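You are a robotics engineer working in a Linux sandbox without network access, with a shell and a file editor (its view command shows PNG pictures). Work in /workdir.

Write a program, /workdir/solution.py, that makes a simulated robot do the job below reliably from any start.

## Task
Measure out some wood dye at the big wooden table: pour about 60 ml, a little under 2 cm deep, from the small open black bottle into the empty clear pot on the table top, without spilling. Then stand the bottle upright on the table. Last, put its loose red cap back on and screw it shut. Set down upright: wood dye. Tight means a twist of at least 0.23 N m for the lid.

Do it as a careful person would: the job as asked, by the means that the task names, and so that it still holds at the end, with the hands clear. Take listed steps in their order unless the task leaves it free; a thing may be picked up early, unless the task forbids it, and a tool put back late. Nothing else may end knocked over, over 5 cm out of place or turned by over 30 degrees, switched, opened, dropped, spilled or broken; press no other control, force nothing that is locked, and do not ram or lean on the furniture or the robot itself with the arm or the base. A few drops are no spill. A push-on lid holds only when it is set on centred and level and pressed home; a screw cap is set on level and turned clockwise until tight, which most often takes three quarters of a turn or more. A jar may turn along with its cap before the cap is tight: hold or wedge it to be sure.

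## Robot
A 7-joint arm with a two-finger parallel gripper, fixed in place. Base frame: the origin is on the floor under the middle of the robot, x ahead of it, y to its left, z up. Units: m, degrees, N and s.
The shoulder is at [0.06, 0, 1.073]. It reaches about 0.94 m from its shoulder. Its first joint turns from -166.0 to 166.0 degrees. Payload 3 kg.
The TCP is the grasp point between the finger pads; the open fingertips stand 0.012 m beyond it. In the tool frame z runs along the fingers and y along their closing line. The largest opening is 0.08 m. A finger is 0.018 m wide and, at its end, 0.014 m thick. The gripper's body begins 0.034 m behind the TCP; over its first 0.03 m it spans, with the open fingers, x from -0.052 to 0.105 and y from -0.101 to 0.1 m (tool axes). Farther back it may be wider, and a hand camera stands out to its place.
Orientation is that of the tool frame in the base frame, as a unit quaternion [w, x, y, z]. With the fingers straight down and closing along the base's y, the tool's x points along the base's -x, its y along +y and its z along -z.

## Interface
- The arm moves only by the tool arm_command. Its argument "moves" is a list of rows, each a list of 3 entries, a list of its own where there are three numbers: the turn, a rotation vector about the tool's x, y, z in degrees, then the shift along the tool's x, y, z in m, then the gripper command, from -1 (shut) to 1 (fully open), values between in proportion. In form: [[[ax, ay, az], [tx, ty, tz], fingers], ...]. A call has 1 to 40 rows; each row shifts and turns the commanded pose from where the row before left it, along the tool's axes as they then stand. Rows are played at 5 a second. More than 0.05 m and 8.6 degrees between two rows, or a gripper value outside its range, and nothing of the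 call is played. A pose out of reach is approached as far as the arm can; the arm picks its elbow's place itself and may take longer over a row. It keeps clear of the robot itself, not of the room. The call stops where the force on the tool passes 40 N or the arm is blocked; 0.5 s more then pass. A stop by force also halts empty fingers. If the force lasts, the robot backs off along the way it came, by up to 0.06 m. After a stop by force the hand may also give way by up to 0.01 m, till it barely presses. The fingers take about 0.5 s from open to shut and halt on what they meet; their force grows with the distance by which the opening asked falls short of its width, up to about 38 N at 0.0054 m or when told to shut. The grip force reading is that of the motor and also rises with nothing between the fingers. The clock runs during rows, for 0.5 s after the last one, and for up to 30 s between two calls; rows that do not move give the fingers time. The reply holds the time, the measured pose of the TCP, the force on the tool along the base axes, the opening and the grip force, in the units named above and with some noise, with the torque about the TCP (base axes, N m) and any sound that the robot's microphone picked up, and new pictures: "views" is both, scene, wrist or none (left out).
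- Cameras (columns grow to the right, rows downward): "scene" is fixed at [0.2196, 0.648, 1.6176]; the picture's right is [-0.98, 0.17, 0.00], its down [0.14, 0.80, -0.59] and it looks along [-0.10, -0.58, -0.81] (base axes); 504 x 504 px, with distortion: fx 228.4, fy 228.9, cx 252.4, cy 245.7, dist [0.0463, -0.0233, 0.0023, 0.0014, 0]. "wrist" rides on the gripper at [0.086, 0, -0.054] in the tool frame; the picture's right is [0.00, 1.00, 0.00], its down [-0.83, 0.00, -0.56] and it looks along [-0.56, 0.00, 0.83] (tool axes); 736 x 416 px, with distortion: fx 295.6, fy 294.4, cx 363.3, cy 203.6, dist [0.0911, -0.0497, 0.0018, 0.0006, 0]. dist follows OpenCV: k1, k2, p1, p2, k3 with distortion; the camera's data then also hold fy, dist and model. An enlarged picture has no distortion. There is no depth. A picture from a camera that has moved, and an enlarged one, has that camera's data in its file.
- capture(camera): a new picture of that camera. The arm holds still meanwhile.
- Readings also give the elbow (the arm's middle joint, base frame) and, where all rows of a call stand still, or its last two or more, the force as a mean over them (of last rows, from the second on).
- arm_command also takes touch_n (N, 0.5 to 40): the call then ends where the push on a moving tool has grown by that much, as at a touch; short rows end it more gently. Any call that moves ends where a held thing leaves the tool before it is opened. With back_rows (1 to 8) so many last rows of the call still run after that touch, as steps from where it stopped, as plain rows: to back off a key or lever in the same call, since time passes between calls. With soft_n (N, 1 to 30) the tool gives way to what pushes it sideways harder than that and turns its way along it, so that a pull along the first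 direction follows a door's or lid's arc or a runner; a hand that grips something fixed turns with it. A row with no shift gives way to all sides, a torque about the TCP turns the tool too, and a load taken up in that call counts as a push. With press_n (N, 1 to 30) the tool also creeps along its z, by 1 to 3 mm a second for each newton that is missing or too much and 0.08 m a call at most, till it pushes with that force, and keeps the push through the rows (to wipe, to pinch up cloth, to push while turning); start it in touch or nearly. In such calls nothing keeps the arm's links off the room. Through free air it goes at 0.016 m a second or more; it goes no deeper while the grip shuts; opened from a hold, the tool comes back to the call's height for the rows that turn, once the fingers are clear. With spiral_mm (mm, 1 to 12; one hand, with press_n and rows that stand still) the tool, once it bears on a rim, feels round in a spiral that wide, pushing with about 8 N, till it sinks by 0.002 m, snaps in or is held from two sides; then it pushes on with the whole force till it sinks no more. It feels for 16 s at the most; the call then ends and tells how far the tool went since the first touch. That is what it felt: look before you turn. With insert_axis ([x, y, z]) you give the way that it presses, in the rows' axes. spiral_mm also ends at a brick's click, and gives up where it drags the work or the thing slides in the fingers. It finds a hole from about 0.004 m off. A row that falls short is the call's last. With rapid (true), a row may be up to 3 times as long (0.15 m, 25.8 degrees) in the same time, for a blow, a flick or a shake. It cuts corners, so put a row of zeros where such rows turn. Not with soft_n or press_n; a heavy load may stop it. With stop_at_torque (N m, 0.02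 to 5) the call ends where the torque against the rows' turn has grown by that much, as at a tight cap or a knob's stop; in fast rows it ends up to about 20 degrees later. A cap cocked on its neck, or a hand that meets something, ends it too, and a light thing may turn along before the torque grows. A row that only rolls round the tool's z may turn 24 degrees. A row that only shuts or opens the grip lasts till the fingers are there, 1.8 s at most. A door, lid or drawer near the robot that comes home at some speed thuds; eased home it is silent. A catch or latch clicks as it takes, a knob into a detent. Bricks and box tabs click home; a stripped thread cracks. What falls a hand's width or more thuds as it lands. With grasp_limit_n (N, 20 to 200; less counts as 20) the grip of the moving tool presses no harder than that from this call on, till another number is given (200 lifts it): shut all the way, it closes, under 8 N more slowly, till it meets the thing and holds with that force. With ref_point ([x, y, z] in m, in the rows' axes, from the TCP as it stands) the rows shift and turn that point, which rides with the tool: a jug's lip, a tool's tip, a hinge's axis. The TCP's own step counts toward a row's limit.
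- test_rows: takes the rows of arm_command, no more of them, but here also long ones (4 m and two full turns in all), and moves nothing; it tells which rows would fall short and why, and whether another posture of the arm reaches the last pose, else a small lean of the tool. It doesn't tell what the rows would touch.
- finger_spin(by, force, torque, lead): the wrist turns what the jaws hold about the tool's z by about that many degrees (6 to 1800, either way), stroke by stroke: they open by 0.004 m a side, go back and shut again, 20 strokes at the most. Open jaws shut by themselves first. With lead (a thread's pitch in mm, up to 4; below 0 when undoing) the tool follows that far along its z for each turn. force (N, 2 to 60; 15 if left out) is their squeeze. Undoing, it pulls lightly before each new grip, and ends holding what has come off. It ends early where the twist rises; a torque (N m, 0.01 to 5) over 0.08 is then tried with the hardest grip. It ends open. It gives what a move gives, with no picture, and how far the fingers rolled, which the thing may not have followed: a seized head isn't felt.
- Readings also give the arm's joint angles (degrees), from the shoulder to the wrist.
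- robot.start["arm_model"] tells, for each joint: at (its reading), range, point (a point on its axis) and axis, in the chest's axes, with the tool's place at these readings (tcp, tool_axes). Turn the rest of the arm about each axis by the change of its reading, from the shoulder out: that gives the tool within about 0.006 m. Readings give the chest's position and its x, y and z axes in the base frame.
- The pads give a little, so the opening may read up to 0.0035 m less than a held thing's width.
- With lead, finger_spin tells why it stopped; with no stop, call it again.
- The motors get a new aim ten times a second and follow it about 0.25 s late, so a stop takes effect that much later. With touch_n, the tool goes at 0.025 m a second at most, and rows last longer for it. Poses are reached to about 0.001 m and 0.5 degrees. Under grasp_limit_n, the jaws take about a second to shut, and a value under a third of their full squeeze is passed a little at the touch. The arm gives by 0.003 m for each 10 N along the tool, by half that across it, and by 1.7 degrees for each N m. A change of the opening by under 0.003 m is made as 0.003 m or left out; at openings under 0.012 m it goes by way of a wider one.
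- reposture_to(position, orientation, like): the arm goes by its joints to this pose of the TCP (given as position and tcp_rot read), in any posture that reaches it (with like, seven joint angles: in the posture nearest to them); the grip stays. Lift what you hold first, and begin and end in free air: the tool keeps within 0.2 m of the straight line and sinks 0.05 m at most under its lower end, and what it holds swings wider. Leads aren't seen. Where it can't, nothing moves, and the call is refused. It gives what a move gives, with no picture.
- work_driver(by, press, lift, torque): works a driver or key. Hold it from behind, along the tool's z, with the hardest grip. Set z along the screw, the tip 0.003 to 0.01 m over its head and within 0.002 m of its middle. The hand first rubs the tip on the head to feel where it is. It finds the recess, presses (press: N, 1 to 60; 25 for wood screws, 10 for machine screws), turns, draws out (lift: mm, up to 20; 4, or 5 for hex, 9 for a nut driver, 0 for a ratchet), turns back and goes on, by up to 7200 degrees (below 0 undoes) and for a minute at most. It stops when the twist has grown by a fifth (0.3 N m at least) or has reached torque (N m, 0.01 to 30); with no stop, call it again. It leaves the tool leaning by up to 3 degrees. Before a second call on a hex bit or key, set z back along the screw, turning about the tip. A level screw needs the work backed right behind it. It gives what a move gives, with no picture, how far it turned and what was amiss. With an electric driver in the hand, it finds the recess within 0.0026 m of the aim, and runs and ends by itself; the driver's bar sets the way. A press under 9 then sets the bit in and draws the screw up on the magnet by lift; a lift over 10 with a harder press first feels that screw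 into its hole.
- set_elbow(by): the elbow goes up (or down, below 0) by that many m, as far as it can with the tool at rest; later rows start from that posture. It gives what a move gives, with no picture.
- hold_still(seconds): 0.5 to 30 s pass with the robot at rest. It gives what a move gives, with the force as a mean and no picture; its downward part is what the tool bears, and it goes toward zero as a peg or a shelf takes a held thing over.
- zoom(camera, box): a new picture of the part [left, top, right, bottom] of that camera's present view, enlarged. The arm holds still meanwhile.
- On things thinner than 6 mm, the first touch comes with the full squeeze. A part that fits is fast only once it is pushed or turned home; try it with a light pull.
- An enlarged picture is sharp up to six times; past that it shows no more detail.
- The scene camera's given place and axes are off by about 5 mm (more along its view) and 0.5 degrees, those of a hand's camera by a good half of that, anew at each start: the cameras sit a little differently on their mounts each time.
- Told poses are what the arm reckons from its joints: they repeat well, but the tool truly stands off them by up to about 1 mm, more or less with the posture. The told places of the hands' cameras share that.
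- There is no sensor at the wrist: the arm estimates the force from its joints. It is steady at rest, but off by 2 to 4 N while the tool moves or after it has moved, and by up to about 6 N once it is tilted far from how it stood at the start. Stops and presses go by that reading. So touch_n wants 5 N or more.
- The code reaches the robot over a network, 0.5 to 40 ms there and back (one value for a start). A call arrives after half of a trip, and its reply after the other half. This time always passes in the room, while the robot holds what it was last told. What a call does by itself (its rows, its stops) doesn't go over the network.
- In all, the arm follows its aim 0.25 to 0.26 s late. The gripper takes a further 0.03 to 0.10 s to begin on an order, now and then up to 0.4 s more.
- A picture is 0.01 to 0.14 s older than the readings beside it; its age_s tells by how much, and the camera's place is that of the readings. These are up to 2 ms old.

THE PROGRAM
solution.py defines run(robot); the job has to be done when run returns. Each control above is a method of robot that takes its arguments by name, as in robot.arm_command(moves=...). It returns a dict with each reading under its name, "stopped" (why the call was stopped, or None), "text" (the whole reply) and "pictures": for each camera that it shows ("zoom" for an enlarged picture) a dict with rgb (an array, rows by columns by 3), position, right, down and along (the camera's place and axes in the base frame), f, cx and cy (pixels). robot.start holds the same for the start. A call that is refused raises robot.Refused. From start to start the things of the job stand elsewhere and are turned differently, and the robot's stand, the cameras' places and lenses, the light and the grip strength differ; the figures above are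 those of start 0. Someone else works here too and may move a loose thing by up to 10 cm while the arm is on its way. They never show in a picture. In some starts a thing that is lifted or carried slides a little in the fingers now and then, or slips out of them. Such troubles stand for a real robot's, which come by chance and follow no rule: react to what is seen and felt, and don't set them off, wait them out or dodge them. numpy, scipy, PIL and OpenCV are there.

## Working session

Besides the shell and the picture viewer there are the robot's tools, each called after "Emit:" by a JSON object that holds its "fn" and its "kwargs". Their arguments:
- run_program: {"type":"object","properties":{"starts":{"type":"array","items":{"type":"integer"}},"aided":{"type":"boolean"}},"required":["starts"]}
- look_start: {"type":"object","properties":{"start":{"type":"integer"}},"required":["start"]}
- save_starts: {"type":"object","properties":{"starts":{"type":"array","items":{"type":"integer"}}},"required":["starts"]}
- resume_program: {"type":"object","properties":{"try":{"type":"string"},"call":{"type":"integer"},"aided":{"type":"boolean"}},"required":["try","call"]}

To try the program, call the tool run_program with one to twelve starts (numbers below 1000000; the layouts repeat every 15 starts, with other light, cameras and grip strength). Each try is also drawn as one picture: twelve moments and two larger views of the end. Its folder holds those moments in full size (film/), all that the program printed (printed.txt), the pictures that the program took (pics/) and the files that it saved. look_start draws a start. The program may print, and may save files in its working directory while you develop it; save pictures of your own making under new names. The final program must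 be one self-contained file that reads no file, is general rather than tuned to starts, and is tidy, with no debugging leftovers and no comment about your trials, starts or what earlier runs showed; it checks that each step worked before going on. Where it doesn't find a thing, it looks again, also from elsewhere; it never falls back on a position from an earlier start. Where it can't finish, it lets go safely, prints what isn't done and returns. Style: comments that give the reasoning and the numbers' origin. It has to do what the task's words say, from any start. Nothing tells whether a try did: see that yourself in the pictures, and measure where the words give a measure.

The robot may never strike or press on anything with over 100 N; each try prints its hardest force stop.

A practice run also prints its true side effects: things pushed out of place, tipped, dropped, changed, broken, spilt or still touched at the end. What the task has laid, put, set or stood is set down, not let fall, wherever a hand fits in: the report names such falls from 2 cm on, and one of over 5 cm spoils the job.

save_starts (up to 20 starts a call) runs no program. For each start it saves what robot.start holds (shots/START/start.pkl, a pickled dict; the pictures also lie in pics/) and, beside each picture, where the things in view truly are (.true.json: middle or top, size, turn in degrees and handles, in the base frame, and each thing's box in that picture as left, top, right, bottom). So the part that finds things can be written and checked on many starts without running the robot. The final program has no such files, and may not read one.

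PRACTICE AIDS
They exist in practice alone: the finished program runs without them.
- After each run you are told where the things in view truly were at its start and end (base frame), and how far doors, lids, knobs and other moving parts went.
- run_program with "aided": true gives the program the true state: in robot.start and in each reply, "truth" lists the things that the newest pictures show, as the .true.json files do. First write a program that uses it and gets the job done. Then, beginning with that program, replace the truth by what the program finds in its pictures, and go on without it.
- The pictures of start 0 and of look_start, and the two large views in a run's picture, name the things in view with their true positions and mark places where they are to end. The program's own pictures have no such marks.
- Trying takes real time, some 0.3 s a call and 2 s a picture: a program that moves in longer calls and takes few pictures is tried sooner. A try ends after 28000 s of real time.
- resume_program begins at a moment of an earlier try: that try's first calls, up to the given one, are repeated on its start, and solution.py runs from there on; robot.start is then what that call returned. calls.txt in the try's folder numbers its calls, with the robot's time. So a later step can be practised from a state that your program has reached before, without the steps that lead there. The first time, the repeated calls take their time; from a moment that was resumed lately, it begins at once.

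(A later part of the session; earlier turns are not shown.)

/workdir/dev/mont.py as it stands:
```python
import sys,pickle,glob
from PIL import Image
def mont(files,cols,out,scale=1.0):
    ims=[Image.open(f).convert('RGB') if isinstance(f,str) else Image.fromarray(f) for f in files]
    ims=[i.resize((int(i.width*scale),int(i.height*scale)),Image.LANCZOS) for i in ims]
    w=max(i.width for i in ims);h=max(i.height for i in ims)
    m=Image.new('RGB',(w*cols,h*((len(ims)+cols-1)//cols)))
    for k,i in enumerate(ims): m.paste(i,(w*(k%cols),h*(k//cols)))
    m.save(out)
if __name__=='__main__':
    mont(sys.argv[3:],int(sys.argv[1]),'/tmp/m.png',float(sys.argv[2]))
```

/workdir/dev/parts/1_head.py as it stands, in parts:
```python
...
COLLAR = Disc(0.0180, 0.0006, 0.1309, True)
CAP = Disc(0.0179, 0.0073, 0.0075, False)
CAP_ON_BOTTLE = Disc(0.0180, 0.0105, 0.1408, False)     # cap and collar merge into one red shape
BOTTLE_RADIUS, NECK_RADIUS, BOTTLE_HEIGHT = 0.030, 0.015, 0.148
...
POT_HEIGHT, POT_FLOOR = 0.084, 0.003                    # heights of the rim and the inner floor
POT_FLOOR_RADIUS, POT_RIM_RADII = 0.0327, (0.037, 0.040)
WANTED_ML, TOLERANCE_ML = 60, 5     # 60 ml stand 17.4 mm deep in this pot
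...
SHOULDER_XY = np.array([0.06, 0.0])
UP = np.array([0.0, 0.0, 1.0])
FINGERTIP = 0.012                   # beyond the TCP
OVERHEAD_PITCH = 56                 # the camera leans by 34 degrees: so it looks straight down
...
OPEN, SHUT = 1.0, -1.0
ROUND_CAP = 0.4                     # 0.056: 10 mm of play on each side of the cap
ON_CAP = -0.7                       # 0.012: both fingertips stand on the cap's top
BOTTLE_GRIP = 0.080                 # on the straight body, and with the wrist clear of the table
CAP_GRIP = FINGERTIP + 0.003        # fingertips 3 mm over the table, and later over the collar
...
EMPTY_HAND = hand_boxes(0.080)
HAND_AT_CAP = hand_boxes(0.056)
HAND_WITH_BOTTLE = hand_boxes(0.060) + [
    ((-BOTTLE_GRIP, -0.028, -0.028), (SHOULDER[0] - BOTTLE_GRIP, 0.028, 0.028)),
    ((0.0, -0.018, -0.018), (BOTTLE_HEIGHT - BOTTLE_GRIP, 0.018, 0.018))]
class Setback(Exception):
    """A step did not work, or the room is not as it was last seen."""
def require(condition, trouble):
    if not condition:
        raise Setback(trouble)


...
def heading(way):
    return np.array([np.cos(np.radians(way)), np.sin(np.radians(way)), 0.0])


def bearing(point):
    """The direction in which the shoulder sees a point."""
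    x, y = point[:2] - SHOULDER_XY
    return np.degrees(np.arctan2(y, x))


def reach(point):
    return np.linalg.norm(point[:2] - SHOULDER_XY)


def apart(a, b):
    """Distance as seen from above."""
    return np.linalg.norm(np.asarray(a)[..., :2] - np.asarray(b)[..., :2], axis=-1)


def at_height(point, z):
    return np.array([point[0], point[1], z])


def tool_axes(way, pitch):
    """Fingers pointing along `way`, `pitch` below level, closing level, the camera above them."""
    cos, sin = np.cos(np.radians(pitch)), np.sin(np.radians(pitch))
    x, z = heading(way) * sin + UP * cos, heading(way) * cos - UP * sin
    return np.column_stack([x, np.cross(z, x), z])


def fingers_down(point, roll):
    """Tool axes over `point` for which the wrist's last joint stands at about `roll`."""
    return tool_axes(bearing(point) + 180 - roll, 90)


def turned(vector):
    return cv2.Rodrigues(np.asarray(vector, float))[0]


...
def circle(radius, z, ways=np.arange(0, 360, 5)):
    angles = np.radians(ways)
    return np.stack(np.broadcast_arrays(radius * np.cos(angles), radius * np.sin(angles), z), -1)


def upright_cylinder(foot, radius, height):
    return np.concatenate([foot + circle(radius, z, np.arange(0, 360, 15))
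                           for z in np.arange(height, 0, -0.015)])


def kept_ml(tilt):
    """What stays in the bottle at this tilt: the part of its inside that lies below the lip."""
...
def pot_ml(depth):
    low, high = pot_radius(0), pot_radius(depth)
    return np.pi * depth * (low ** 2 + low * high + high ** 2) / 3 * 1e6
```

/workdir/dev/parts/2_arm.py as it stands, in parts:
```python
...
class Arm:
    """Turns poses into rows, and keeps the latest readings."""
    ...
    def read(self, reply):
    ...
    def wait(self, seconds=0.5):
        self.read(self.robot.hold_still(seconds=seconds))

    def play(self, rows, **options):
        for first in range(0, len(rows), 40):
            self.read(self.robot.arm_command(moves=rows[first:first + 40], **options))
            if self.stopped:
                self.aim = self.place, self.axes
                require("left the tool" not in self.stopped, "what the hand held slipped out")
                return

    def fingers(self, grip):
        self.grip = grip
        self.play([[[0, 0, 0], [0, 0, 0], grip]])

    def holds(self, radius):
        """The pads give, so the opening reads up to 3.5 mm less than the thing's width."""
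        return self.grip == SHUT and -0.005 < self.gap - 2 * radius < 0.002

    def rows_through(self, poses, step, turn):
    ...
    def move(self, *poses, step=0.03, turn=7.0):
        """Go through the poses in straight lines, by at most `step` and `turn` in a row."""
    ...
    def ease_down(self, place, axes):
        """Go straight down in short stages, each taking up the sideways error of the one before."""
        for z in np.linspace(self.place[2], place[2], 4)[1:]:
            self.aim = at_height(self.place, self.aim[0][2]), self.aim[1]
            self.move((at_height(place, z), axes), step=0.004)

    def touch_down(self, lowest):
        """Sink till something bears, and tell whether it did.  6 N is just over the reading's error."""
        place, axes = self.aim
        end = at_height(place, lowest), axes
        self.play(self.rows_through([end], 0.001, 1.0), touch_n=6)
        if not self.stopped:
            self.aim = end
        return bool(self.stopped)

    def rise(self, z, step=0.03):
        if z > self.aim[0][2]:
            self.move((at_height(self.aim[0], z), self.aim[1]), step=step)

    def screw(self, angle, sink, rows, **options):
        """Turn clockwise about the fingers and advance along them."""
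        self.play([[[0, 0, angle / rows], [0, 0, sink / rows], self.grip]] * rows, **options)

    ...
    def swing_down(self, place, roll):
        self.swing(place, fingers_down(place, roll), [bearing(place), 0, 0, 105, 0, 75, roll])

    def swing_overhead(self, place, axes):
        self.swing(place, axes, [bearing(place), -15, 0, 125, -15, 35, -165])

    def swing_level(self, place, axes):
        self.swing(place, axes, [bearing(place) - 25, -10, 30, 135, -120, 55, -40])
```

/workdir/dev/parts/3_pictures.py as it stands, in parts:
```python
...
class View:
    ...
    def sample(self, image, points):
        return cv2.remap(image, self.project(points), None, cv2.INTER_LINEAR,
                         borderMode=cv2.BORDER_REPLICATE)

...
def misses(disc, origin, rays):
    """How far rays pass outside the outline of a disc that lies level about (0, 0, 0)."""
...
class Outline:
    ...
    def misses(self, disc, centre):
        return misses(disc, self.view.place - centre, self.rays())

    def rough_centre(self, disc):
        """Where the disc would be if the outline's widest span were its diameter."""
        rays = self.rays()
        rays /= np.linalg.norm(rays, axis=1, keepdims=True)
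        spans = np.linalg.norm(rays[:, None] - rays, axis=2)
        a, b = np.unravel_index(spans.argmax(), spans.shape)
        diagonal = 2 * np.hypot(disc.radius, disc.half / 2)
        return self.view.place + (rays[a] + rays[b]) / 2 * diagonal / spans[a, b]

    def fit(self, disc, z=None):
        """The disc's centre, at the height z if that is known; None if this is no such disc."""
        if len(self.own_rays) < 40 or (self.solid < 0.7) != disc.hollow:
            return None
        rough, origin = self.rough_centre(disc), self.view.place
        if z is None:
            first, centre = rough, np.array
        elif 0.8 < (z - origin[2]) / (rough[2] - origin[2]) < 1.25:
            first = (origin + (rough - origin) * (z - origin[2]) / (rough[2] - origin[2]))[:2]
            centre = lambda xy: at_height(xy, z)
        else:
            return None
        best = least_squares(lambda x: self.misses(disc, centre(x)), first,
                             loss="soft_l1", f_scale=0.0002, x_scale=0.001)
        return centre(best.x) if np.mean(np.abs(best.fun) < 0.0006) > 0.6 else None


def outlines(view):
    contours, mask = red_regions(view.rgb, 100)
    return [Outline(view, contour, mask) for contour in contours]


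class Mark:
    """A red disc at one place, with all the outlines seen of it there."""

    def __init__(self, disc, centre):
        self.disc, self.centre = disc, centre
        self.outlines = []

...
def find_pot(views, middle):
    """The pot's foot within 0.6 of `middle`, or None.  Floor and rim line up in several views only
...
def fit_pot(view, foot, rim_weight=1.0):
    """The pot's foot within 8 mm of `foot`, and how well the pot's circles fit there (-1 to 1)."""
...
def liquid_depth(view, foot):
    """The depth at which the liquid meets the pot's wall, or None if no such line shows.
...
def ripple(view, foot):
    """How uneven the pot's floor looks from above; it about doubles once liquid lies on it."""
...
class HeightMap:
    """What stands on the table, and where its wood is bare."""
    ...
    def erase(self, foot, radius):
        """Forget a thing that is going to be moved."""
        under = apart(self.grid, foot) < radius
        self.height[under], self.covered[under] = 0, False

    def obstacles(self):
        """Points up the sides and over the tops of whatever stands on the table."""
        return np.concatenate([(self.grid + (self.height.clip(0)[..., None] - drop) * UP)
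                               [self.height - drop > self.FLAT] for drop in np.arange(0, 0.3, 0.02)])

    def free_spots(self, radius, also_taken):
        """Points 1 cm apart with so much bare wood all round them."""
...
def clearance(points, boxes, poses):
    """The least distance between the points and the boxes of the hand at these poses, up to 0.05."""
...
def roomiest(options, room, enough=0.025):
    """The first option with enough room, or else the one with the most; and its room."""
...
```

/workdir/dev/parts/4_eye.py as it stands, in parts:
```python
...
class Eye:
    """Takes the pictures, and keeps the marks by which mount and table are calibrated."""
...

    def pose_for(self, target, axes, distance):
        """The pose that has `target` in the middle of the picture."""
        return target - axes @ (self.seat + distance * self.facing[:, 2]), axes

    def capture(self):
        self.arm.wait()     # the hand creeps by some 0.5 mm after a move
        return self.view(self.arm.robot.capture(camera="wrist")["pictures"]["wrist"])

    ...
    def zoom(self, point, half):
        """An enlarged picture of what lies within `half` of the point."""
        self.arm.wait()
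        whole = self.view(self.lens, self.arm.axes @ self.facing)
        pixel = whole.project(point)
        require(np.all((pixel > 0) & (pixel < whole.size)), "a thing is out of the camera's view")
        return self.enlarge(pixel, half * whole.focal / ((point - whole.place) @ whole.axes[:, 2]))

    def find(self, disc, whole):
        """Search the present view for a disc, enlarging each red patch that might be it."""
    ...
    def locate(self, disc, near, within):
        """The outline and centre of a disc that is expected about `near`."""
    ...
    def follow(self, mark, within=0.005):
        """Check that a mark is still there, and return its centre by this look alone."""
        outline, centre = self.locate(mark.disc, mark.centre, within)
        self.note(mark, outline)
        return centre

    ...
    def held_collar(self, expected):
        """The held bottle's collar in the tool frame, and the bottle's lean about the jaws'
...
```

```bash
cd /workdir/dev/parts; python3 - <<'E'
import re
s=open('3_pictures.py').read()
a=s.index('    def rough_centre(self, disc):'); b=s.index('def outlines(view):')
s=s[:a]+'''    def fit(self, disc, z=None):
        """The disc's centre, at the height z if that is known; None if this is no such disc."""
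        if len(self.own_rays) < 40 or (self.solid < 0.7) != disc.hollow:
            return None

        def solve(centre, first):
            return least_squares(lambda x: self.misses(disc, centre(x)), first,
                                 loss="soft_l1", f_scale=0.0002, x_scale=0.001)

        # The outline's widest span is about the disc's diameter, which gives the range.
        origin, rays = self.view.place, self.rays()
        rays /= np.linalg.norm(rays, axis=1, keepdims=True)
        spans = np.linalg.norm(rays[:, None] - rays, axis=2)
        a, b = np.unravel_index(spans.argmax(), spans.shape)
        free = solve(np.array, origin + (rays[a] + rays[b]) * disc.radius / spans[a, b])
        if np.mean(np.abs(free.fun) < 0.0005) < 0.6:
            return None
        # A ring that is the collar has the black neck in it.
        if disc.hollow and self.view.sample(self.view.rgb, free.x + circle(0.008, 0.008)[None]).mean() > 70:
            return None
        if z is None:
            return free.x
        if abs(free.x[2] - z) > 0.1 * np.linalg.norm(free.x - origin):
            return None
        return at_height(solve(lambda xy: at_height(xy, z), free.x[:2]).x, z)


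'''+s[b:]
open('3_pictures.py','w').write(s)

s=open('2_arm.py').read()
a=s.index('    def touch_down(self'); b=s.index('    def rise(self')
s=s[:a]+'''    def touch_down(self, lowest, step=0.001, force=6):
        """Sink till something bears, and tell whether it did.  The force reading is off by up to
        4 N in motion, so 6 N is about the lightest touch that can be trusted."""
        end = at_height(self.aim[0], lowest), self.aim[1]
        self.play(self.rows_through([end], step, 1.0), touch_n=force)
        if not self.stopped:
            self.aim = end
        return bool(self.stopped)

    def wind(self, place, roll):
        """With the fingers down, go to `place` while the last joint winds round to `roll`."""
        start, way = self.aim[0], np.degrees(np.arctan2(*self.aim[1][1::-1, 0]))
        turn = self.roll - roll + bearing(place) - bearing(start)
        self.move(*[(start + (place - start) * share, tool_axes(way + turn * share, 90))
                    for share in (1 / 3, 2 / 3, 1)])

'''+s[b:]
open('2_arm.py','w').write(s)

s=open('4_eye.py').read()
a=s.index('    def pose_for(self'); b=s.index('    def capture(self')
s=s[:a]+'''    def pose_for(self, target, axes, distance, farthest):
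        """The pose that has `target` in the middle of the picture, as far as the arm reaches."""
        return within_reach(target - axes @ (self.seat + distance * self.facing[:, 2]), farthest), axes

'''+s[b:]
open('4_eye.py','w').write(s)

s=open('1_head.py').read()
s=s.replace('''def apart(a, b):''','''def within_reach(point, farthest):
    return point - max(0, reach(point) - farthest) * heading(bearing(point))


def apart(a, b):''')
open('1_head.py','w').write(s)
E
cat > 5_job.py <<'E'
# --------------------------------------------------------------------------------------- the job

# Headings of the level hand, counted from a thing's bearing, best first.  The arm holds its hand
# level this low only when it comes slantwise; beyond these ranges its elbow or wrist is at an end.
GRASP_SLANTS = (-35, -42, -28, -50, -58, -66, -74)
POUR_SLANTS = (-50, -58, -42, -66, -35, -74)
GAUGE_SLANTS = (-65, -72, -58, -80)

LEAST_ROOM = 0.006          # between hand and map; the map draws things about 5 mm too fat anyway
FREE_AIR = 0.33             # over the table: changes of posture dip by up to 0.05
DOWN_REACH = 0.70           # how far out the fingers can point straight down at that height
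WOUND_BACK = -195           # the last joint runs from -209 to 119 degrees
HOVER = 0.045               # cap and collar are aimed at from the same height, so errors cancel
SAFE_TILT = 60              # the bottle keeps 280 ml here, which is all that its straight part takes
GIVE = 0.0006               # m of commanded depth per N of press, arm and pads together


class Job:
    def __init__(self, robot):
        self.robot = robot
        self.arm = Arm(robot)
        self.eye = Eye(self.arm)
        self.surveyed = False
        self.bottle = self.cap = self.pot = self.map = self.obstacles = self.ceiling = None
        self.carried = None                     # the mark of what is in the hand
        self.collar, self.lean = None, 0.0      # how the bottle sits in the hand
        self.cap_offset = np.zeros(3)           # and how the cap does
        self.pot_floor = None                   # what the level is measured from
        self.pour_way = None
        self.poured, self.fill, self.tilt = 0.0, None, SAFE_TILT + 6.0
        self.measured = False
        self.seat_height = None

    def above(self, point, height):
        return at_height(point, self.eye.table + height)

    # ---- finding things

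    def find_bottle(self):
        """Look from where the hand is, then from ever farther round to both sides."""
        arm, eye = self.arm, self.eye
        way, z = bearing(arm.place), arm.place[2]
        for turn in (None, 0, 35, -35, 70, -70, 105, -105):
            if turn is not None:
                out = np.append(SHOULDER_XY, z) + 0.42 * heading(np.clip(way + turn, -140, 140))
                arm.swing_down(out, 0)
            bottle = eye.find(COLLAR, eye.capture())
            if bottle:
                return bottle
        raise Setback("the open bottle is not to be seen")

    def look_down_on(self, point, first=False):
        """An overhead view.  From 0.42 it takes in a metre of the table; the fingers hide its near
        side, so the camera stays a little short of the point."""
        way = bearing(point) - 15
        pose = self.eye.pose_for(point - 0.04 * heading(way), tool_axes(way, OVERHEAD_PITCH), 0.42, 0.80)
        if first:
            self.arm.swing_overhead(*pose)
        else:
            self.arm.move(pose)
        return self.eye.capture()

    def survey(self):
        """Find bottle, cap and pot, and map the table round them."""
        arm, eye = self.arm, self.eye
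        if self.map is None:        # nothing has borne out the calibration yet
            eye = self.eye = Eye(arm)
        self.bottle, self.cap, pot = self.find_bottle(), None, None
        for roll in (50, -50):      # looks from two sides tell the mount's error from the bottle's place
            axes = fingers_down(self.bottle.centre, roll)
            place, _ = eye.pose_for(self.bottle.centre, axes, 0.30, DOWN_REACH)
            arm.swing_down(place, roll)
            eye.follow(self.bottle, 0.04)

        views = []
        way = bearing(self.bottle.centre) - 15
        for ahead, left in ((0, 0.12), (0, 0), (0, -0.12), (0, -0.26), (0.15, -0.15), (0.15, 0),
                            (0.15, 0.15), (0, 0.26), (-0.12, 0.12), (-0.12, -0.12)):
            point = self.bottle.foot + ahead * heading(way) + left * heading(way + 90)
            views.append(self.look_down_on(point, first=not views))
            if len(views) <= 3:
                eye.follow(self.bottle, 0.012)
            self.cap = self.cap or eye.find(CAP, views[-1])
            if len(views) >= 3:
                pot = find_pot(views, self.bottle.foot)
                if self.cap and pot is not None:
                    break
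        require(self.cap, "the red cap is not to be seen")
        require(pot is not None, "the clear pot is not to be seen")

        views += [self.look_down_on(point) for point in np.linspace(self.bottle.foot, pot, 5)[1:]]
        self.pot, score = fit_pot(eye.zoom(pot + POT_HEIGHT / 2 * UP, 0.07), pot)
        require(score > 0.4, "the pot is not where it was")
        self.pot_floor = None

        self.map = HeightMap(views, (self.bottle.foot + self.pot) / 2)
        self.map.erase(self.bottle.foot, BOTTLE_RADIUS + 0.015)
        self.map.erase(self.cap.foot, CAP.radius + 0.010)
        self.map.erase(self.pot, POT_RIM_RADII[1] + 0.012)      # glass gives false depths
        self.obstacles = self.map.obstacles()
        path = np.linspace(self.bottle.foot, self.pot, 8)
        near = apart(self.obstacles[:, None], path).min(axis=1) < 0.2
        tallest = self.obstacles[near, 2].max(initial=eye.table + BOTTLE_HEIGHT) - eye.table
        self.ceiling = tallest + 0.03       # what is carried goes over this
        self.surveyed = True

    def room(self, boxes, poses, bottle=None, pot=True):
        """The hand's clearance from the map, the pot, and the bottle if it stands at `bottle`."""
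        points = [self.obstacles]
        if pot:
            points.append(upright_cylinder(self.pot, POT_RIM_RADII[1], POT_HEIGHT))
        if bottle is not None:
            points.append(upright_cylinder(bottle, BOTTLE_RADIUS, BOTTLE_HEIGHT))
        return clearance(np.concatenate(points), boxes, poses)

    # ---- handling the bottle

    def grasp_way(self, foot):
        """The heading for the level hand at a bottle that stands at `foot`, and its room."""
        def room(way):
            return self.room(EMPTY_HAND, [(foot + BOTTLE_GRIP * UP - back * heading(way), tool_axes(way, 0))
                                          for back in (0, 0.05, 0.10)])
        return roomiest(bearing(foot) + np.array(GRASP_SLANTS), room)

    def take_bottle(self):
        arm, eye = self.arm, self.eye
        way, room = self.grasp_way(self.bottle.foot)
        require(room > LEAST_ROOM, "there is no room for the hand at the bottle")
        axes = tool_axes(way, 0)

        def short_of_it(back, height):
            return self.above(self.bottle.centre - back * heading(way), height), axes

        arm.swing_level(*short_of_it(0.12, FREE_AIR))
        # A touch would tip the bottle before it is felt, so look before each step towards it.
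        for back, height in ((0.11, 0.20), (0.10, BOTTLE_GRIP + 0.02), (0.05, BOTTLE_GRIP),
                             (0.002, BOTTLE_GRIP)):     # the palm stays 6 mm off the bottle
            arm.move(short_of_it(back, height), step=0.02)
            eye.follow(self.bottle, 0.008)
        self.collar, self.lean = (self.bottle.centre - arm.place) @ arm.axes, 0.0
        arm.fingers(SHUT)
        require(arm.holds(BOTTLE_RADIUS), "the fingers did not close on the bottle")
        self.carried = self.bottle
        # Try the grip just over the table, where a slip does no harm.
        arm.rise(arm.place[2] + 0.012, step=0.004)
        self.check_hold()
        arm.rise(eye.table + self.ceiling + BOTTLE_GRIP, step=0.02)
        self.check_hold()

    def see_hold(self):
        """Measure how the bottle sits in the hand, and tell whether that worked."""
        seen = self.eye.held_collar(self.collar)
        if seen:
            self.collar = seen[0]
            if abs(seen[1] - self.lean) > 1.2:      # less is within the measure's scatter
                self.lean = seen[1]
        return seen is not None

    def check_hold(self):
        self.see_hold()
        slid = COLLAR.height - BOTTLE_GRIP - self.collar[0]
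        require(self.arm.holds(BOTTLE_RADIUS) and slid < 0.008 and abs(self.lean) < 6,
                "the bottle has slid in the fingers")

    def carrying(self, foot, way, tilt=0):
        """The pose that puts the held bottle's foot there, with its mouth tilted towards `way`."""
        frame = tool_axes(way, tilt)
        axes = frame @ turned([0, -np.radians(self.lean), 0])
        return foot + COLLAR.height * frame[:, 0] - axes @ self.collar, axes

    def bottle_tilt(self):
        axis = self.arm.axes @ turned([0, np.radians(self.lean), 0])[:, 0]
        return np.degrees(np.arccos(min(axis[2], 1)))

    def carry_to(self, pose):
        """Right the bottle, and take it over everything to above this pose."""
        arm = self.arm
        tilt = self.bottle_tilt()
        if tilt > 10:
            arm.move(*[self.pour_pose(self.pour_way, less) for less in np.linspace(tilt, 0, 7)[1:]],
                     step=0.02, turn=4)
        z = self.eye.table + self.ceiling + BOTTLE_GRIP
        arm.rise(z, step=0.02)
        arm.move((at_height(pose[0], max(z, pose[0][2])), pose[1]), step=0.02, turn=4)

    def choose_spot(self):
        """Where to stand the bottle: near where it stood, on bare wood well inside the edge, since
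        it is pressed on and wanders while its cap is tightened, and out of the way to the cap."""
        spots = self.map.free_spots(BOTTLE_RADIUS + 0.022, [(self.pot, POT_RIM_RADII[1]),
                                                            (self.cap.foot, CAP.radius + 0.015)])
        spots = sorted((spot for spot in spots if 0.45 < reach(spot) < DOWN_REACH + 0.04),
                       key=lambda spot: apart(spot, self.bottle.foot) + 2 * max(0, reach(spot) - DOWN_REACH))

        def room(spot):
            screwing = [(self.above(spot, BOTTLE_HEIGHT), tool_axes(way, 90)) for way in range(0, 360, 45)]
            return min(self.grasp_way(spot)[1], self.cap_roll(spot)[1], self.room(HAND_AT_CAP, screwing))

        spot, most = roomiest(spots[:60], room, enough=0.012)
        require(most > LEAST_ROOM, "there is no free place to stand the bottle")
        return self.above(spot, 0)

    def stand_bottle(self):
        arm, eye = self.arm, self.eye
        spot = self.choose_spot()
        way, _ = self.grasp_way(spot)
        self.carry_to(self.carrying(spot, way))
        unsure = 0 if self.see_hold() else 0.07     # it may then hang as low as by its neck
        place, axes = self.carrying(spot, way)
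        arm.move((at_height(place, arm.aim[0][2]), axes))
        if arm.touch_down(place[2] + 0.012 + unsure, step=0.005, force=10):
            self.map.covered |= apart(self.map.grid, spot) < BOTTLE_RADIUS
            raise Setback("something is in the way under the bottle")
        require(arm.touch_down(place[2] - 0.010), "the bottle does not reach the table")
        self.carried = None
        arm.fingers(OPEN)
        arm.move((arm.aim[0] - 0.06 * heading(way), arm.aim[1]), step=0.015)
        self.bottle = Mark(COLLAR, self.above(spot, COLLAR.height))
        eye.follow(self.bottle, 0.012)      # a collar at its full height: the bottle stands upright
        arm.rise(eye.table + FREE_AIR)

    # ---- pouring

    def pour_pose(self, way, tilt):
        """The lip over the pot's middle, as low as the bottle's shoulder clears the rim by 15 mm."""
        over = np.interp(tilt, (0, 45, 60, 70, 85, 95), (0.17, 0.085, 0.056, 0.04, 0.025, 0.02))
        short = np.interp(tilt, (0, SAFE_TILT), (0.05, 0.003))
        lip = self.pot + (POT_HEIGHT + over) * UP - short * heading(way)
        return self.carrying(lip - tool_axes(way, tilt) @ (BOTTLE_HEIGHT, 0, NECK_RADIUS), way, tilt)

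    def gauge_pose(self, way):
        """Back and to the right of the pot: the camera sees its wall slantwise, past the bottle."""
        return self.carrying(self.pot + tool_axes(way, 0) @ (0.03, 0.175, -0.146), way)

    def read_level(self, way):
        """How much is in the pot by its meniscus, or None if there is none to be seen."""
        pose = self.gauge_pose(way)
        self.carry_to(pose)
        self.arm.move(pose, step=0.02)
        self.arm.wait(1.0)
        view = self.eye.zoom(self.pot + 0.036 * UP, 0.065)
        foot, score = fit_pot(view, self.pot)
        require(score > 0.28, "the pot is not where it was")    # 0.4 or more on it, 0.2 off it
        if self.pot_floor is None:      # depths count from the floor's edge as this very view has it
            self.pot_floor, _ = fit_pot(view, foot, rim_weight=0)
        depth = liquid_depth(view, self.pot_floor)
        return None if depth is None else pot_ml(depth)

    def tip_to(self, tilt, seconds, turn):
        self.arm.move(self.pour_pose(self.pour_way, tilt), step=0.01, turn=turn)
        self.arm.wait(seconds)
        self.tilt = max(self.tilt, self.bottle_tilt())

    def pour(self):
        """Tip the bottle farther than before.  Tells whether dye was seen to arrive."""
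        arm, way = self.arm, self.pour_way
        self.carry_to(self.pour_pose(way, 0))
        arm.move(*[self.pour_pose(way, tilt) for tilt in (15, 30, 45, SAFE_TILT)], step=0.02, turn=4)
        self.check_hold()
        _, score = fit_pot(self.eye.zoom(self.pot + POT_HEIGHT / 2 * UP, 0.07), self.pot)
        require(score > 0.2, "the pot is not where it was")
        self.tip_to(self.tilt - 2, 0.5, turn=3)

        if self.fill is not None:
            # The bottle empties down to what it keeps at its tilt, and takes some 3 s to do so.
            rest = max(self.fill - WANTED_ML - 1, kept_ml(100) + 1)
            self.tip_to(brentq(lambda tilt: kept_ml(tilt) - rest, 30, 100), 3.5, turn=0.7)
            return True

        # The black bottle hides its fill, so feel for it.  A degree lets out 10 ml at the most:
        # three steps can't pour much over 60 ml before the level is read, even if they go unseen.
        def uneven():
            return ripple(self.eye.zoom(self.pot + POT_FLOOR * UP, 0.05), self.pot)

        for tilt in self.tilt + np.array([2, 4, 6]):
            self.tip_to(tilt, 1.5, turn=1)
            if uneven() > 0.006:                    # under 0.005 dry, over 0.007 wet
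                self.tip_to(tilt + 1.5, 3.5, turn=1)        # deep enough for a meniscus to show
                return True
        arm.wait(2.0)
        return False

    def pour_dye(self):
        """Pour and read the level in turn.  One reading tells the bottle's fill, and with it the
        tilt for the rest."""
        slants = bearing(self.pot) + np.array(POUR_SLANTS)
        self.pour_way, pour_room = roomiest(slants, lambda way: self.room(
            HAND_WITH_BOTTLE, [self.pour_pose(way, tilt) for tilt in range(0, 101, 10)], pot=False))
        gauge_way, gauge_room = roomiest(bearing(self.pot) + np.array(GAUGE_SLANTS),
                                         lambda way: self.room(HAND_WITH_BOTTLE, [self.gauge_pose(way)]))
        require(min(pour_room, gauge_room) > LEAST_ROOM, "there is no room for the hand at the pot")

        unread = 0      # pours that were seen to arrive, yet showed no level
        self.poured = self.read_level(gauge_way) or self.poured
        while self.poured < WANTED_ML - TOLERANCE_ML:
            require(self.tilt < 99, f"the bottle is empty after {self.poured:.0f} ml")
            arrived = self.pour()
            level = self.read_level(gauge_way)
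            if level is not None:
                self.poured, self.fill = level, level + kept_ml(self.tilt)
            elif arrived:
                unread += 1
                if self.fill is not None or unread == 2:    # by the tilt, about 60 ml have run
                    print("The level in the pot can't be read; the amount is judged by the tilt alone.")
                    return
        print(f"The pot holds {self.poured:.0f} ml.")

    # ---- the cap

    def cap_roll(self, bottle_foot):
        """The wrist's roll for picking the cap up past the standing bottle, and its room."""
        def room(roll):
            pose = self.above(self.cap.centre, CAP_GRIP), fingers_down(self.cap.centre, roll)
            return self.room(HAND_AT_CAP, [pose], bottle=bottle_foot)
        return roomiest(range(-180, 100, 15), room)

    def take_cap(self):
        arm, eye = self.arm, self.eye
        roll, room = self.cap_roll(self.bottle.foot)
        require(room > LEAST_ROOM, "there is no room for the hand at the cap")
        axes = fingers_down(self.cap.centre, roll)
        arm.swing_down(within_reach(self.above(self.cap.centre, FREE_AIR), DOWN_REACH), roll)
        arm.grip = ROUND_CAP
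        for height in (self.ceiling + 0.03, HOVER):
            arm.move((self.above(self.cap.centre, height), axes))
            centre = eye.follow(self.cap, 0.008)
        arm.ease_down(self.above(centre, CAP_GRIP), axes)
        arm.fingers(SHUT)
        require(arm.holds(CAP.radius), "the fingers did not close on the cap")
        self.carried = self.cap
        # The jaws centre the cap between them; across them it stays where it lay.
        self.cap_offset = np.array([(centre - arm.place) @ arm.axes[:, 0], 0, 0])
        arm.rise(arm.place[2] + 0.012, step=0.004)
        arm.rise(eye.table + self.ceiling + CAP_GRIP + 0.01, step=0.02)
        require(arm.holds(CAP.radius), "the cap has slid in the fingers")

    def put_cap_back(self):
        arm = self.arm
        z = self.eye.table + self.ceiling + CAP_GRIP + 0.01
        arm.rise(z)
        arm.wind(at_height(self.cap.centre, z), self.cap_roll(self.bottle.foot)[0])
        if not arm.touch_down(self.eye.table + CAP_GRIP + 0.012, step=0.005, force=10):
            arm.touch_down(self.eye.table + CAP_GRIP - 0.005)
        self.carried = None

    def seat_cap(self):
        """Lower the cap over the neck, and tell whether it went on.  It has about 1 mm of play."""
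        arm, eye = self.arm, self.eye
        axes = arm.aim[1]
        arm.move((self.bottle.centre + HOVER * UP, axes), step=0.01)
        centre = eye.follow(self.bottle)
        on_rim = BOTTLE_HEIGHT + CAP_GRIP
        arm.ease_down(self.above(centre - axes @ self.cap_offset, on_rim + 0.003), axes)
        # Set on properly, it sinks 10 mm past the rim to where the thread begins.
        touched = arm.touch_down(eye.table + on_rim - 0.016)
        require(arm.holds(CAP.radius), "the cap has slid in the fingers")
        return touched and arm.place[2] < eye.table + on_rim - 0.0055

    def look_at_capped_bottle(self):
        """Wind the wrist back over the capped bottle, and return the cap's centre."""
        arm, eye = self.arm, self.eye
        hover = BOTTLE_HEIGHT + HOVER
        arm.rise(eye.table + hover, step=0.01)
        arm.wind(self.above(self.bottle.centre, hover), WOUND_BACK)
        try:
            _, centre = eye.locate(CAP_ON_BOTTLE, self.above(self.bottle.centre, CAP_ON_BOTTLE.height), 0.015)
        except Setback:
            arm.rise(eye.table + FREE_AIR - 0.03)
            found = eye.find(CAP_ON_BOTTLE, eye.capture())
            require(found, "the capped bottle is not to be seen")
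            arm.wind(self.above(found.centre, hover), WOUND_BACK)
            _, centre = eye.locate(CAP_ON_BOTTLE, found.centre, 0.008)
        self.bottle = Mark(COLLAR, self.above(centre, COLLAR.height))
        return centre

    def ease_off(self):
        """Take the press off before the fingers open, or the hand would spring down."""
        arm = self.arm
        if arm.push > 5:
            arm.screw(0, -GIVE * (arm.push - 2), 5)
        arm.aim = arm.place, arm.axes

    # ---- the steps; each can be begun anew after a setback

    def measure_out(self):
        if not self.surveyed:
            self.survey()
        if not self.measured:
            self.take_bottle()
            self.pour_dye()
            self.measured = True
            self.stand_bottle()

    def put_cap_on(self):
        arm, eye = self.arm, self.eye
        if not self.surveyed:
            self.survey()
        self.take_cap()
        for _ in range(3):
            z = arm.aim[0][2]
            arm.wind(at_height(self.bottle.centre, z), WOUND_BACK)
            eye.follow(self.bottle, 0.008)
            if self.seat_cap():
                self.carried, self.seat_height = None, arm.place[2]
                return
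            print("The cap stood on the rim.")
            arm.rise(z, step=0.01)
            self.bottle = Mark(COLLAR, self.bottle.centre)      # it may have been nudged
        raise Setback("the cap does not go on the neck")

    def screw_down(self):
        """Run the cap down its thread, which is two thirds of a turn long and 2.7 mm deep."""
        arm = self.arm
        if not arm.holds(CAP.radius):
            centre = self.look_at_capped_bottle()
            arm.ease_down(at_height(centre, self.seat_height), arm.aim[1])
            arm.fingers(SHUT)
            require(arm.holds(CAP.radius), "the fingers did not close on the cap")
        arm.screw(0, 0, 4, press_n=10)
        arm.screw(280, 0, 35, press_n=10)
        sunk = self.seat_height - arm.place[2]
        self.ease_off()
        arm.fingers(ROUND_CAP)
        require(sunk > 0.0015, "the cap did not take the thread")

    def tighten(self):
        """With one hand, the bottle can only be held by pressing it on the table: that resists
        0.0066 N m for each N, so 0.23 N m needs 35 N.  The cap would slide through the jaws under
        that, so the fingertips stand on its top.  They turn it while the press grows up to the
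        arm's own limit of 40 N; when the bottle turns along then, the cap is at about 0.26 N m."""
        arm, table = self.arm, self.eye.table
        on_top = table + BOTTLE_HEIGHT + 0.004 + FINGERTIP
        firm = 0
        for _ in range(5):
            centre = self.look_at_capped_bottle()
            arm.fingers(ON_CAP)
            arm.ease_down(at_height(centre, on_top + 0.007), arm.aim[1])
            require(arm.touch_down(on_top - 0.005), "the fingertips missed the cap")
            arm.screw(24, 0, 12, press_n=30)
            arm.screw(20, GIVE * (35 - arm.push), 8)
            # A resisting twist dies away at rest, which tells it from the reading's own error.
            twist = arm.twist
            if not arm.stopped:
                arm.wait(2.5)
            resisted = abs(twist - arm.twist) > 0.06
            if not arm.stopped:
                arm.screw(80, 0.010, 40)
            firm += resisted and bool(arm.stopped or arm.push > 37)
            self.ease_off()
            if firm == 2:       # a second stroke, centred anew, makes up for one that sat askew
                self.look_at_capped_bottle()
                return
        raise Setback("the cap does not get tight")

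    # ---- setbacks

    def let_go(self):
        """Set down what is carried, and take the empty hand up into free air."""
        arm, table = self.arm, self.eye.table
        if self.carried and arm.gap > 0.01:
            if self.carried.disc is CAP:
                self.put_cap_back()
            else:
                self.stand_bottle()
        self.carried = None
        if table is None or arm.place[2] > table + FREE_AIR - 0.02:
            arm.fingers(OPEN)
            return
        self.ease_off()
        if arm.grip == SHUT:
            arm.fingers(OPEN if arm.axes[2, 2] > -0.9 else ROUND_CAP)
        arm.move((arm.aim[0] - 0.04 * arm.aim[1][:, 2], arm.aim[1]), step=0.01)
        arm.move((within_reach(self.above(arm.aim[0], self.ceiling + 0.03), 1), arm.aim[1]))
        arm.move((within_reach(self.above(arm.aim[0], FREE_AIR), DOWN_REACH), arm.aim[1]))
        arm.fingers(OPEN)

    def persist(self, step, tries):
        """Do a step, and after each setback clear the hand and begin it anew."""
        for attempt in range(tries):
            try:
                if attempt:
                    self.let_go()
                step()
                return True
            except (Setback, self.robot.Refused) as trouble:
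                print(f"Setback: {trouble}.")
                self.surveyed = False
        return False


def run(robot):
    job = Job(robot)
    steps = [(job.measure_out, 6, "measuring out the dye and standing the bottle"),
             (job.put_cap_on, 5, "putting the cap on"),
             (job.screw_down, 3, "screwing it down"),
             (job.tighten, 3, "tightening it")]
    while steps and job.persist(*steps[0][:2]):
        steps.pop(0)
    if not job.persist(job.let_go, 2):
        steps.append((None, 0, "taking the hand away"))
    print("Not done: " + "; ".join(step[2] for step in steps) + "." if steps else "Done.")
E
cat > /workdir/dev/hook.py <<'E'


# ==== dev hook
import pickle as _pk, functools as _ft
np.set_printoptions(suppress=True, precision=1, linewidth=170)
_LOG=[]; _NOTES=[]
class _Rec:
    def __init__(s,r): s._r=r; s.start=r.start; s.Refused=r.Refused; _LOG.append(('start',{},s.strip(r.start))); s.t=0
    @staticmethod
    def strip(rep):
        d=dict(rep); d['pictures']={k:{a:b for a,b in p.items() if a!='rgb'} for k,p in rep.get('pictures',{}).items()}; return d
    def __getattr__(s,n):
        def f(**k):
            try: rep=getattr(s._r,n)(**k)
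            except s.Refused as e: _LOG.append((n,k,str(e))); raise
            _LOG.append((n,k,s.strip(rep)))
            if rep.get('sound'): note('SOUND',rep['sound'])
            return rep
        return f
def note(*a): _NOTES.append('#%d '%(len(_LOG)-1)+' '.join(('%.4g'%x if isinstance(x,float) else str(x)) for x in a))
def _wrap(owner,name,fmt):
    old=owner[name] if isinstance(owner,dict) else getattr(owner,name)
    def new(*a,**k):
        try: r=old(*a,**k)
        except Setback as e: note(name,'SETBACK',e); raise
        o=fmt(r,*a,**k)
        if o is not None: note(name,*o)
        return r
    if isinstance(owner,dict): owner[name]=new
    else: setattr(owner,name,new)
_G=globals()
_wrap(_G,'fit_pot',lambda r,v,f,**k:((r[0]-f)[:2]*1000,float(r[1])))
_wrap(_G,'ripple',lambda r,*a:(float(r*1000),))
_wrap(_G,'liquid_depth',lambda r,*a:(None if r is None else float(pot_ml(r)),))
_wrap(Eye,'follow',lambda r,s,m,*a:('cap' if m.disc is CAP else 'collar',m.centre*1000,(r-m.centre)[:2]*1000,'table %.4f'%s.table,s.mount*1000))
_wrap(Eye,'find',lambda r,s,d,v:(None if r is None else r.centre*1000,))
_wrap(Eye,'held_collar',lambda r,*a:(None,) if r is None else (r[0]*1000,float(r[1])))
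_wrap(Job,'survey',lambda r,s:('pot',s.pot*1000,'ceiling',float(s.ceiling)))
_wrap(Job,'tip_to',lambda r,s,t,*a,**k:(float(t),float(s.bottle_tilt())))
_wrap(Job,'pour_dye',lambda r,s:('fill',s.fill,'slant',float(s.pour_way-bearing(s.pot))))
_wrap(Job,'choose_spot',lambda r,s:(r*1000,'from',s.bottle.foot*1000,s.grasp_way(r)[0]-bearing(r),float(s.grasp_way(r)[1]),s.cap_roll(r)))
_wrap(Job,'take_cap',lambda r,s:(s.cap_offset*1000,s.arm.gap))
_wrap(Job,'seat_cap',lambda r,s:(r,float(s.arm.place[2]-s.eye.table),s.arm.roll))
_wrap(Job,'look_at_capped_bottle',lambda r,s:(r*1000,))
_wrap(Arm,'touch_down',lambda r,s,*a,**k:(r,s.place*1000,s.push))
_wrap(Arm,'screw',lambda r,s,*a,**k:(a[0],float(s.place[2]*1000),s.push,s.twist,s.roll,(s.stopped or '')[:30]))
_wrap(Arm,'ease_down',lambda r,s,p,a:((s.place-p)*1000,))
_wrap(Arm,'move',lambda r,*a,**k:None)
_run=run
def run(robot):
    try: _run(_Rec(robot))
    finally:
        _pk.dump(_LOG,open('log.pkl','wb')); open('notes.txt','w').write('\n'.join(_NOTES)+'\n')
E
cat > /workdir/dev/build.sh <<'E'
#!/bin/bash
cd /workdir/dev; cat parts/[1-5]_*.py > final.py
if [ "$1" = dev ]; then cat final.py hook.py > ../solution.py; else cp final.py ../solution.py; fi
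python3 -c "import ast;ast.parse(open('/workdir/solution.py').read())"; wc -l final.py
E
chmod +x /workdir/dev/build.sh; /workdir/dev/build.sh dev; df -h /workdir | tail -1
```

```text
1257 final.py
/dev/vda        252G  2.4G   79G   3% /
```

Emit:
{"fn": "run_program", "kwargs": {"starts": [0], "aided": true}}

```text
start 0: the program ran to its end; ended at 226 s after 175 calls; force stops 0; side effects: bottle is still touched; picture: runs/023_start0/film.png
truly, at the start (base frame, m): wood dye bottle middle [0.391, 0.459, 0.944], turned 32.0 degrees; odds pot middle [0.553, 0.246, 0.912], turned 152.0 degrees; main table top [0.861, 0.387, 0.87], turned -45.0 degrees
truly, at the end (base frame, m): wood dye bottle middle [0.329, 0.2, 0.974], turned -24.0 degrees; odds pot middle [0.553, 0.246, 0.912], turned 152.0 degrees; main table top [0.861, 0.387, 0.87], turned -45.0 degrees; lid middle [0.46, 0.361, 0.878], turned -135.0 degrees; release spray can middle [0.544, 0.403, 0.945], turned -165.0 degrees; rusty steel bar middle [0.714, 0.276, 0.876], turned -65.0 degrees; brass plate middle [0.721, 0.142, 0.873], turned -50.0 degrees; rag middle [0.249, 0.598, 0.872], its own corners [[0.199, 0.699, 0.871], [0.139, 0.611, 0.871], [0.302, 0.5, 0.871], [0.35, 0.593, 0.871]], 100% lying open; rag middle [0.562, 0.573, 0.892], its own corners [[0.623, 0.518, 0.871], [0.5, 0.48, 0.871], [0.5, 0.577, 0.878], [0.649, 0.575, 0.877]], 23% lying open
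truly, parts that move: bench vice jaw slides from -14 (shut) to 36 (open) mm: 0 at the start, 0 to 0 on the way, 0 at the end
The pot holds 60 ml.
Setback: there is no free place to stand the bottle.
Setback: there is no free place to stand the bottle.
Setback: there is no free place to stand the bottle.
Setback: there is no free place to stand the bottle.
Setback: there is no free place to stand the bottle.
Setback: there is no free place to stand the bottle.
Setback: there is no free place to stand the bottle.
Setback: there is no free place to stand the bottle.
Not done: measuring out the dye and standing the bottle; putting the cap on; screwing it down; tightening it; taking the hand away.
```

```bash
cd /workdir; cat runs/023_start0/notes.txt | cut -c1-170; cat > dev/replay.py <<'E'
import pickle,glob,sys,numpy as np
from PIL import Image
sys.path.insert(0,'/workdir/dev')
from mont import mont
G={}
exec(''.join(open(f).read() for f in sorted(glob.glob('/workdir/dev/parts/[1-5]_*.py'))),G)
globals().update(G)
np.set_printoptions(suppress=True,precision=1,linewidth=170)
class End(Exception): pass
def load(run):
    d=glob.glob('/workdir/runs/%s*'%run)[0]; L=pickle.load(open(d+'/log.pkl','rb'))
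    return d,L
def rgb(d,i,k):
    f=glob.glob('%s/pics/%03d_%s.*'%(d,i,k)); f=[x for x in f if x.endswith(('png','jpg'))]
    return np.array(Image.open(f[0]).convert('RGB'))
class Fake:
    class Refused(Exception): pass
    def __init__(s,run,stop=10**9):
        s.d,s.L=load(run); s.i=0; s.stop=stop; s.start=s.full(0)
    def full(s,i):
        rep=dict(s.L[i][2]); rep['pictures']={k:dict(p,rgb=rgb(s.d,i,k)) for k,p in rep['pictures'].items()}; return rep
    def __getattr__(s,n):
        def f(**k):
            s.i+=1
            if s.i>=min(len(s.L),s.stop+1) or s.L[s.i][0]!=n: raise End((s.i,n))
            if isinstance(s.L[s.i][2],str): raise s.Refused(s.L[s.i][2])
            return s.full(s.i)
        return f
def job_at(run,stop=10**9):
    r=Fake(run,stop); job=Job(r); old=G['Job']; G['Job']=lambda _:job
    try: G['run'](r)
    except End as e: job.end=e.args[0]
    G['Job']=old
    return job
def draw(job):
    m=job.map; h=np.clip(np.nan_to_num(m.height,neginf=-1),-0.02,0.2)
    im=cv2.applyColorMap(((h+0.02)/0.22*255).astype(np.uint8),cv2.COLORMAP_TURBO)[...,::-1].copy()
    im[m.height<-0.02]=60; im[np.isinf(m.height)]=0; im[m.covered]=(255,0,255); im[m.top&(cv2.erode(m.top.astype(np.uint8),np.ones((3,3)))==0)]=255
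    im=cv2.resize(im,None,fx=4,fy=4,interpolation=0)
    px=lambda p:tuple(np.rint((p-m.grid[0,0])[:2]/m.CELL*4+2).astype(int).tolist())
    for s in m.free_spots(0.052,[(job.pot,0.04),(job.cap.foot,0.033)]): cv2.circle(im,px(s),1,(255,255,255),-1)
    for p,r in ((job.bottle.foot,0.03),(job.cap.foot,0.018),(job.pot,0.04)): cv2.circle(im,px(p),int(r*800),(255,0,0),1)
    return im[::-1]
E
cat > /tmp/c.py <<'E'
exec(open('/workdir/dev/replay.py').read())
j=job_at('023',175); mont([draw(j)],1,'/tmp/m.png',1)
E
python3 /tmp/c.py | tail -2; ls runs/023_start0/pics | head -3
```

```text
#3 find [ 386.8  455.3 1006.4]
#7 follow collar [ 388.6  456.4 1005.1] [-0.8  0.5] table 0.8742 [ 0.3 -0.2 -0.2  0.7 -3.5  3.1]
#11 follow collar [ 390.9  459.5 1006.3] [ 2.9 -2.5] table 0.8754 [ 1.8  2.4  0.7 -0.5  0.1  2.4]
#17 follow collar [ 390.9  459.5 1000.9] [-2.3 -2.1] table 0.8700 [ 2.1 -0.2  5.1  0.8 -0.7  2.3]
#18 find [459.8 361.2 877.5]
#23 follow collar [ 390.8  459.6 1000.9] [-0.   0.1] table 0.8700 [ 1.6 -0.4  5.7  0.3  1.1  2.3]
#28 follow collar [ 390.8  459.5 1000.9] [ 0.1 -0.4] table 0.8700 [ 2.1 -0.2  5.1  0.9 -0.8  2.4]
#42 fit_pot [-0.2 -0.8] 0.9227
#42 survey pot [552.6 246.7 870. ] ceiling 0.1798
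#47 follow collar [ 390.8  459.5 1000.9] [0.1 0.2] table 0.8700 [ 2.3  0.4  5.1  3.1 -1.5  2.4]
#50 follow collar [ 390.8  459.5 1000.9] [-0.5 -0.1] table 0.8700 [ 2.3 -0.   5.   1.5 -1.4  2.3]
#53 follow collar [ 390.8  459.5 1000.8] [0.6 0.2] table 0.8699 [ 2.4  0.4  5.1  2.9 -1.6  2.4]
#56 follow collar [ 390.8  459.5 1000.9] [-0.1 -0.7] table 0.8700 [ 2.   0.1  5.2  1.9 -0.5  2.4]
#60 held_collar [50.7 -0.1  2.4] 0.1335
#63 held_collar [50.5  0.1  2.6] 0.1939
#69 fit_pot [-0.2  0.4] 0.6975
#69 fit_pot [-0.8 -0.2] 0.629
#69 liquid_depth None
#74 held_collar [50.5 -0.   2.5] 0.7478
#76 fit_pot [0.1 0.1] 0.4018
#78 tip_to 64 64.12
#80 tip_to 68 67.77
#82 ripple 5.492
#84 tip_to 70 69.74
#86 ripple 3.801
#88 tip_to 72 71.86
#90 ripple 3.443
#98 fit_pot [-0.2  0.4] 0.7068
#98 liquid_depth None
#103 held_collar [50.5 -0.   2.3] 1.016
#105 fit_pot [ 0.1 -0.2] 0.4133
#107 tip_to 69.86 69.64
#109 tip_to 73.86 73.76
#111 ripple 3.139
#113 tip_to 75.86 75.91
#115 ripple 3.315
#117 tip_to 77.86 77.57
#119 ripple 3.581
#127 fit_pot [0.1 0.4] 0.713
#127 liquid_depth None
#132 held_collar [50.6 -0.   2.3] 1.015
#134 fit_pot [0.4 0.1] 0.3931
#136 tip_to 75.57 75.69
#138 tip_to 79.57 79.55
#140 ripple 3.497
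#142 tip_to 81.57 81.18
#144 ripple 4.105
#146 tip_to 83.57 83.6
#148 ripple 15.88
#150 tip_to 85.07 84.8
#157 fit_pot [0.4 0.7] 0.6652
#157 liquid_depth 35.53
#162 held_collar [50.5 -0.2  2.3] 0.9444
#164 fit_pot [0.1 0.4] 0.4143
#166 tip_to 82.8 82.67
#168 tip_to 87.36 87.3
#175 fit_pot [0.7 0.1] 0.6726
#175 liquid_depth 60.12
#175 pour_dye fill 142.1 slant -50
#175 choose_spot SETBACK there is no free place to stand the bottle
#175 choose_spot SETBACK there is no free place to stand the bottle
#175 choose_spot SETBACK there is no free place to stand the bottle
#175 choose_spot SETBACK there is no free place to stand the bottle
#175 choose_spot SETBACK there is no free place to stand the bottle
#175 choose_spot SETBACK there is no free place to stand the bottle
#175 choose_spot SETBACK there is no free place to stand the bottle
#175 choose_spot SETBACK there is no free place to stand the bottle
000_scene.json
000_scene.png
000_wrist.jsonTraceback (most recent call last):
  File "/tmp/c.py", line 2, in <module>
    j=job_at('023',175); mont([draw(j)],1,'/tmp/m.png',1)
  File "<string>", line 31, in job_at
  File "<string>", line 1253, in run
  File "<string>", line 1239, in persist
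  File "<string>", line 1143, in measure_out
  File "<string>", line 830, in survey
  File "<string>", line 712, in follow
  File "<string>", line 703, in locate
  File "<string>", line 679, in zoom
  File "<string>", line 670, in enlarge
  File "<string>", line 27, in f
  File "<string>", line 21, in full
  File "<string>", line 15, in rgb
IndexError: list index out of range
```

View /tmp/m.png

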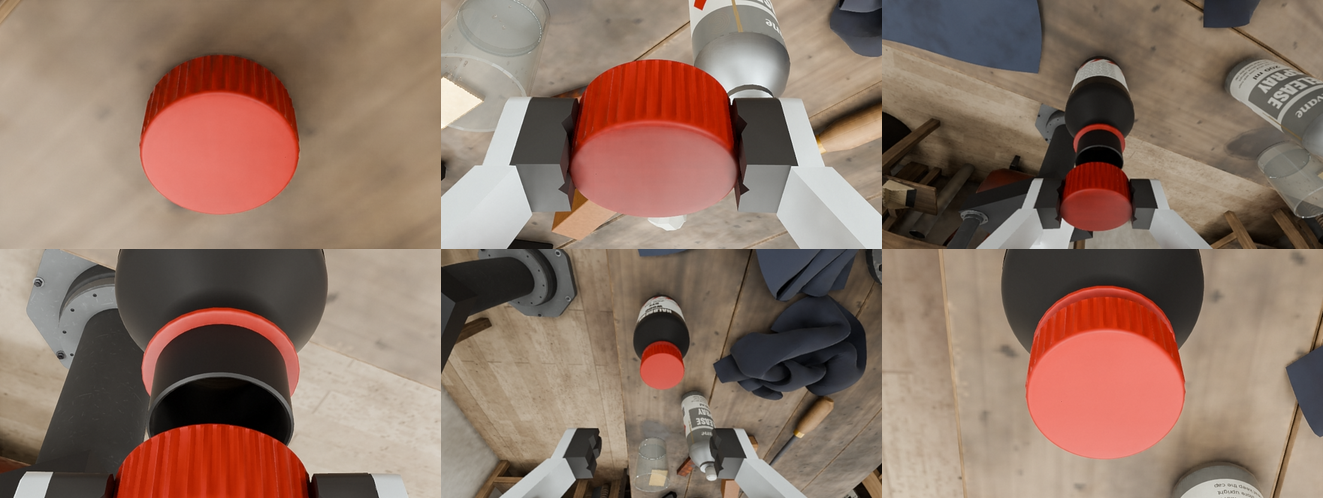

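```bash
cd /workdir; wc -l dev/parts/*; ls runs/023_start0/pics | grep png | head -12 | xargs; python3 - <<'E'
s=open('dev/replay.py').read()
a=s.index('def rgb('); b=s.index('class Fake')
s=s[:a]+'''def files(d,L):
    F=sorted(f for f in glob.glob(d+'/pics/*.png') if not f.endswith('000_scene.png'))
    I=[i for i,(n,k,r) in enumerate(L) if not isinstance(r,str) and r['pictures']]
    assert len(F)==len(I),(len(F),len(I))
    return dict(zip(I,F))
def rgb(f): return np.array(Image.open(f).convert('RGB'))
def pics(run,calls):
    d,L=load(run); F=files(d,L); return [rgb(F[i]) for i in calls]
'''+s[b:]
s=s.replace("s.i=0;","s.F=files(s.d,s.L); s.i=0;").replace("rgb(s.d,i,k)","rgb(s.F[i])")
open('dev/replay.py','w').write(s)
E
python3 /tmp/c.py | tail -1
```

```text
  162 dev/parts/1_head.py
  117 dev/parts/2_arm.py
  355 dev/parts/3_pictures.py
  123 dev/parts/4_eye.py
  500 dev/parts/5_job.py
 1257 total
000_scene.png 000_wrist.png 002_wrist.png 003_zoom.png 008_zoom.png 012_zoom.png 017_wrist.png 019_zoom.png 020_zoom.png 024_wrist.png 026_zoom.png 029_wrist.png
Not done: measuring out the dye and standing the bottle; putting the cap on; screwing it down; tightening it; taking the hand away.
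```

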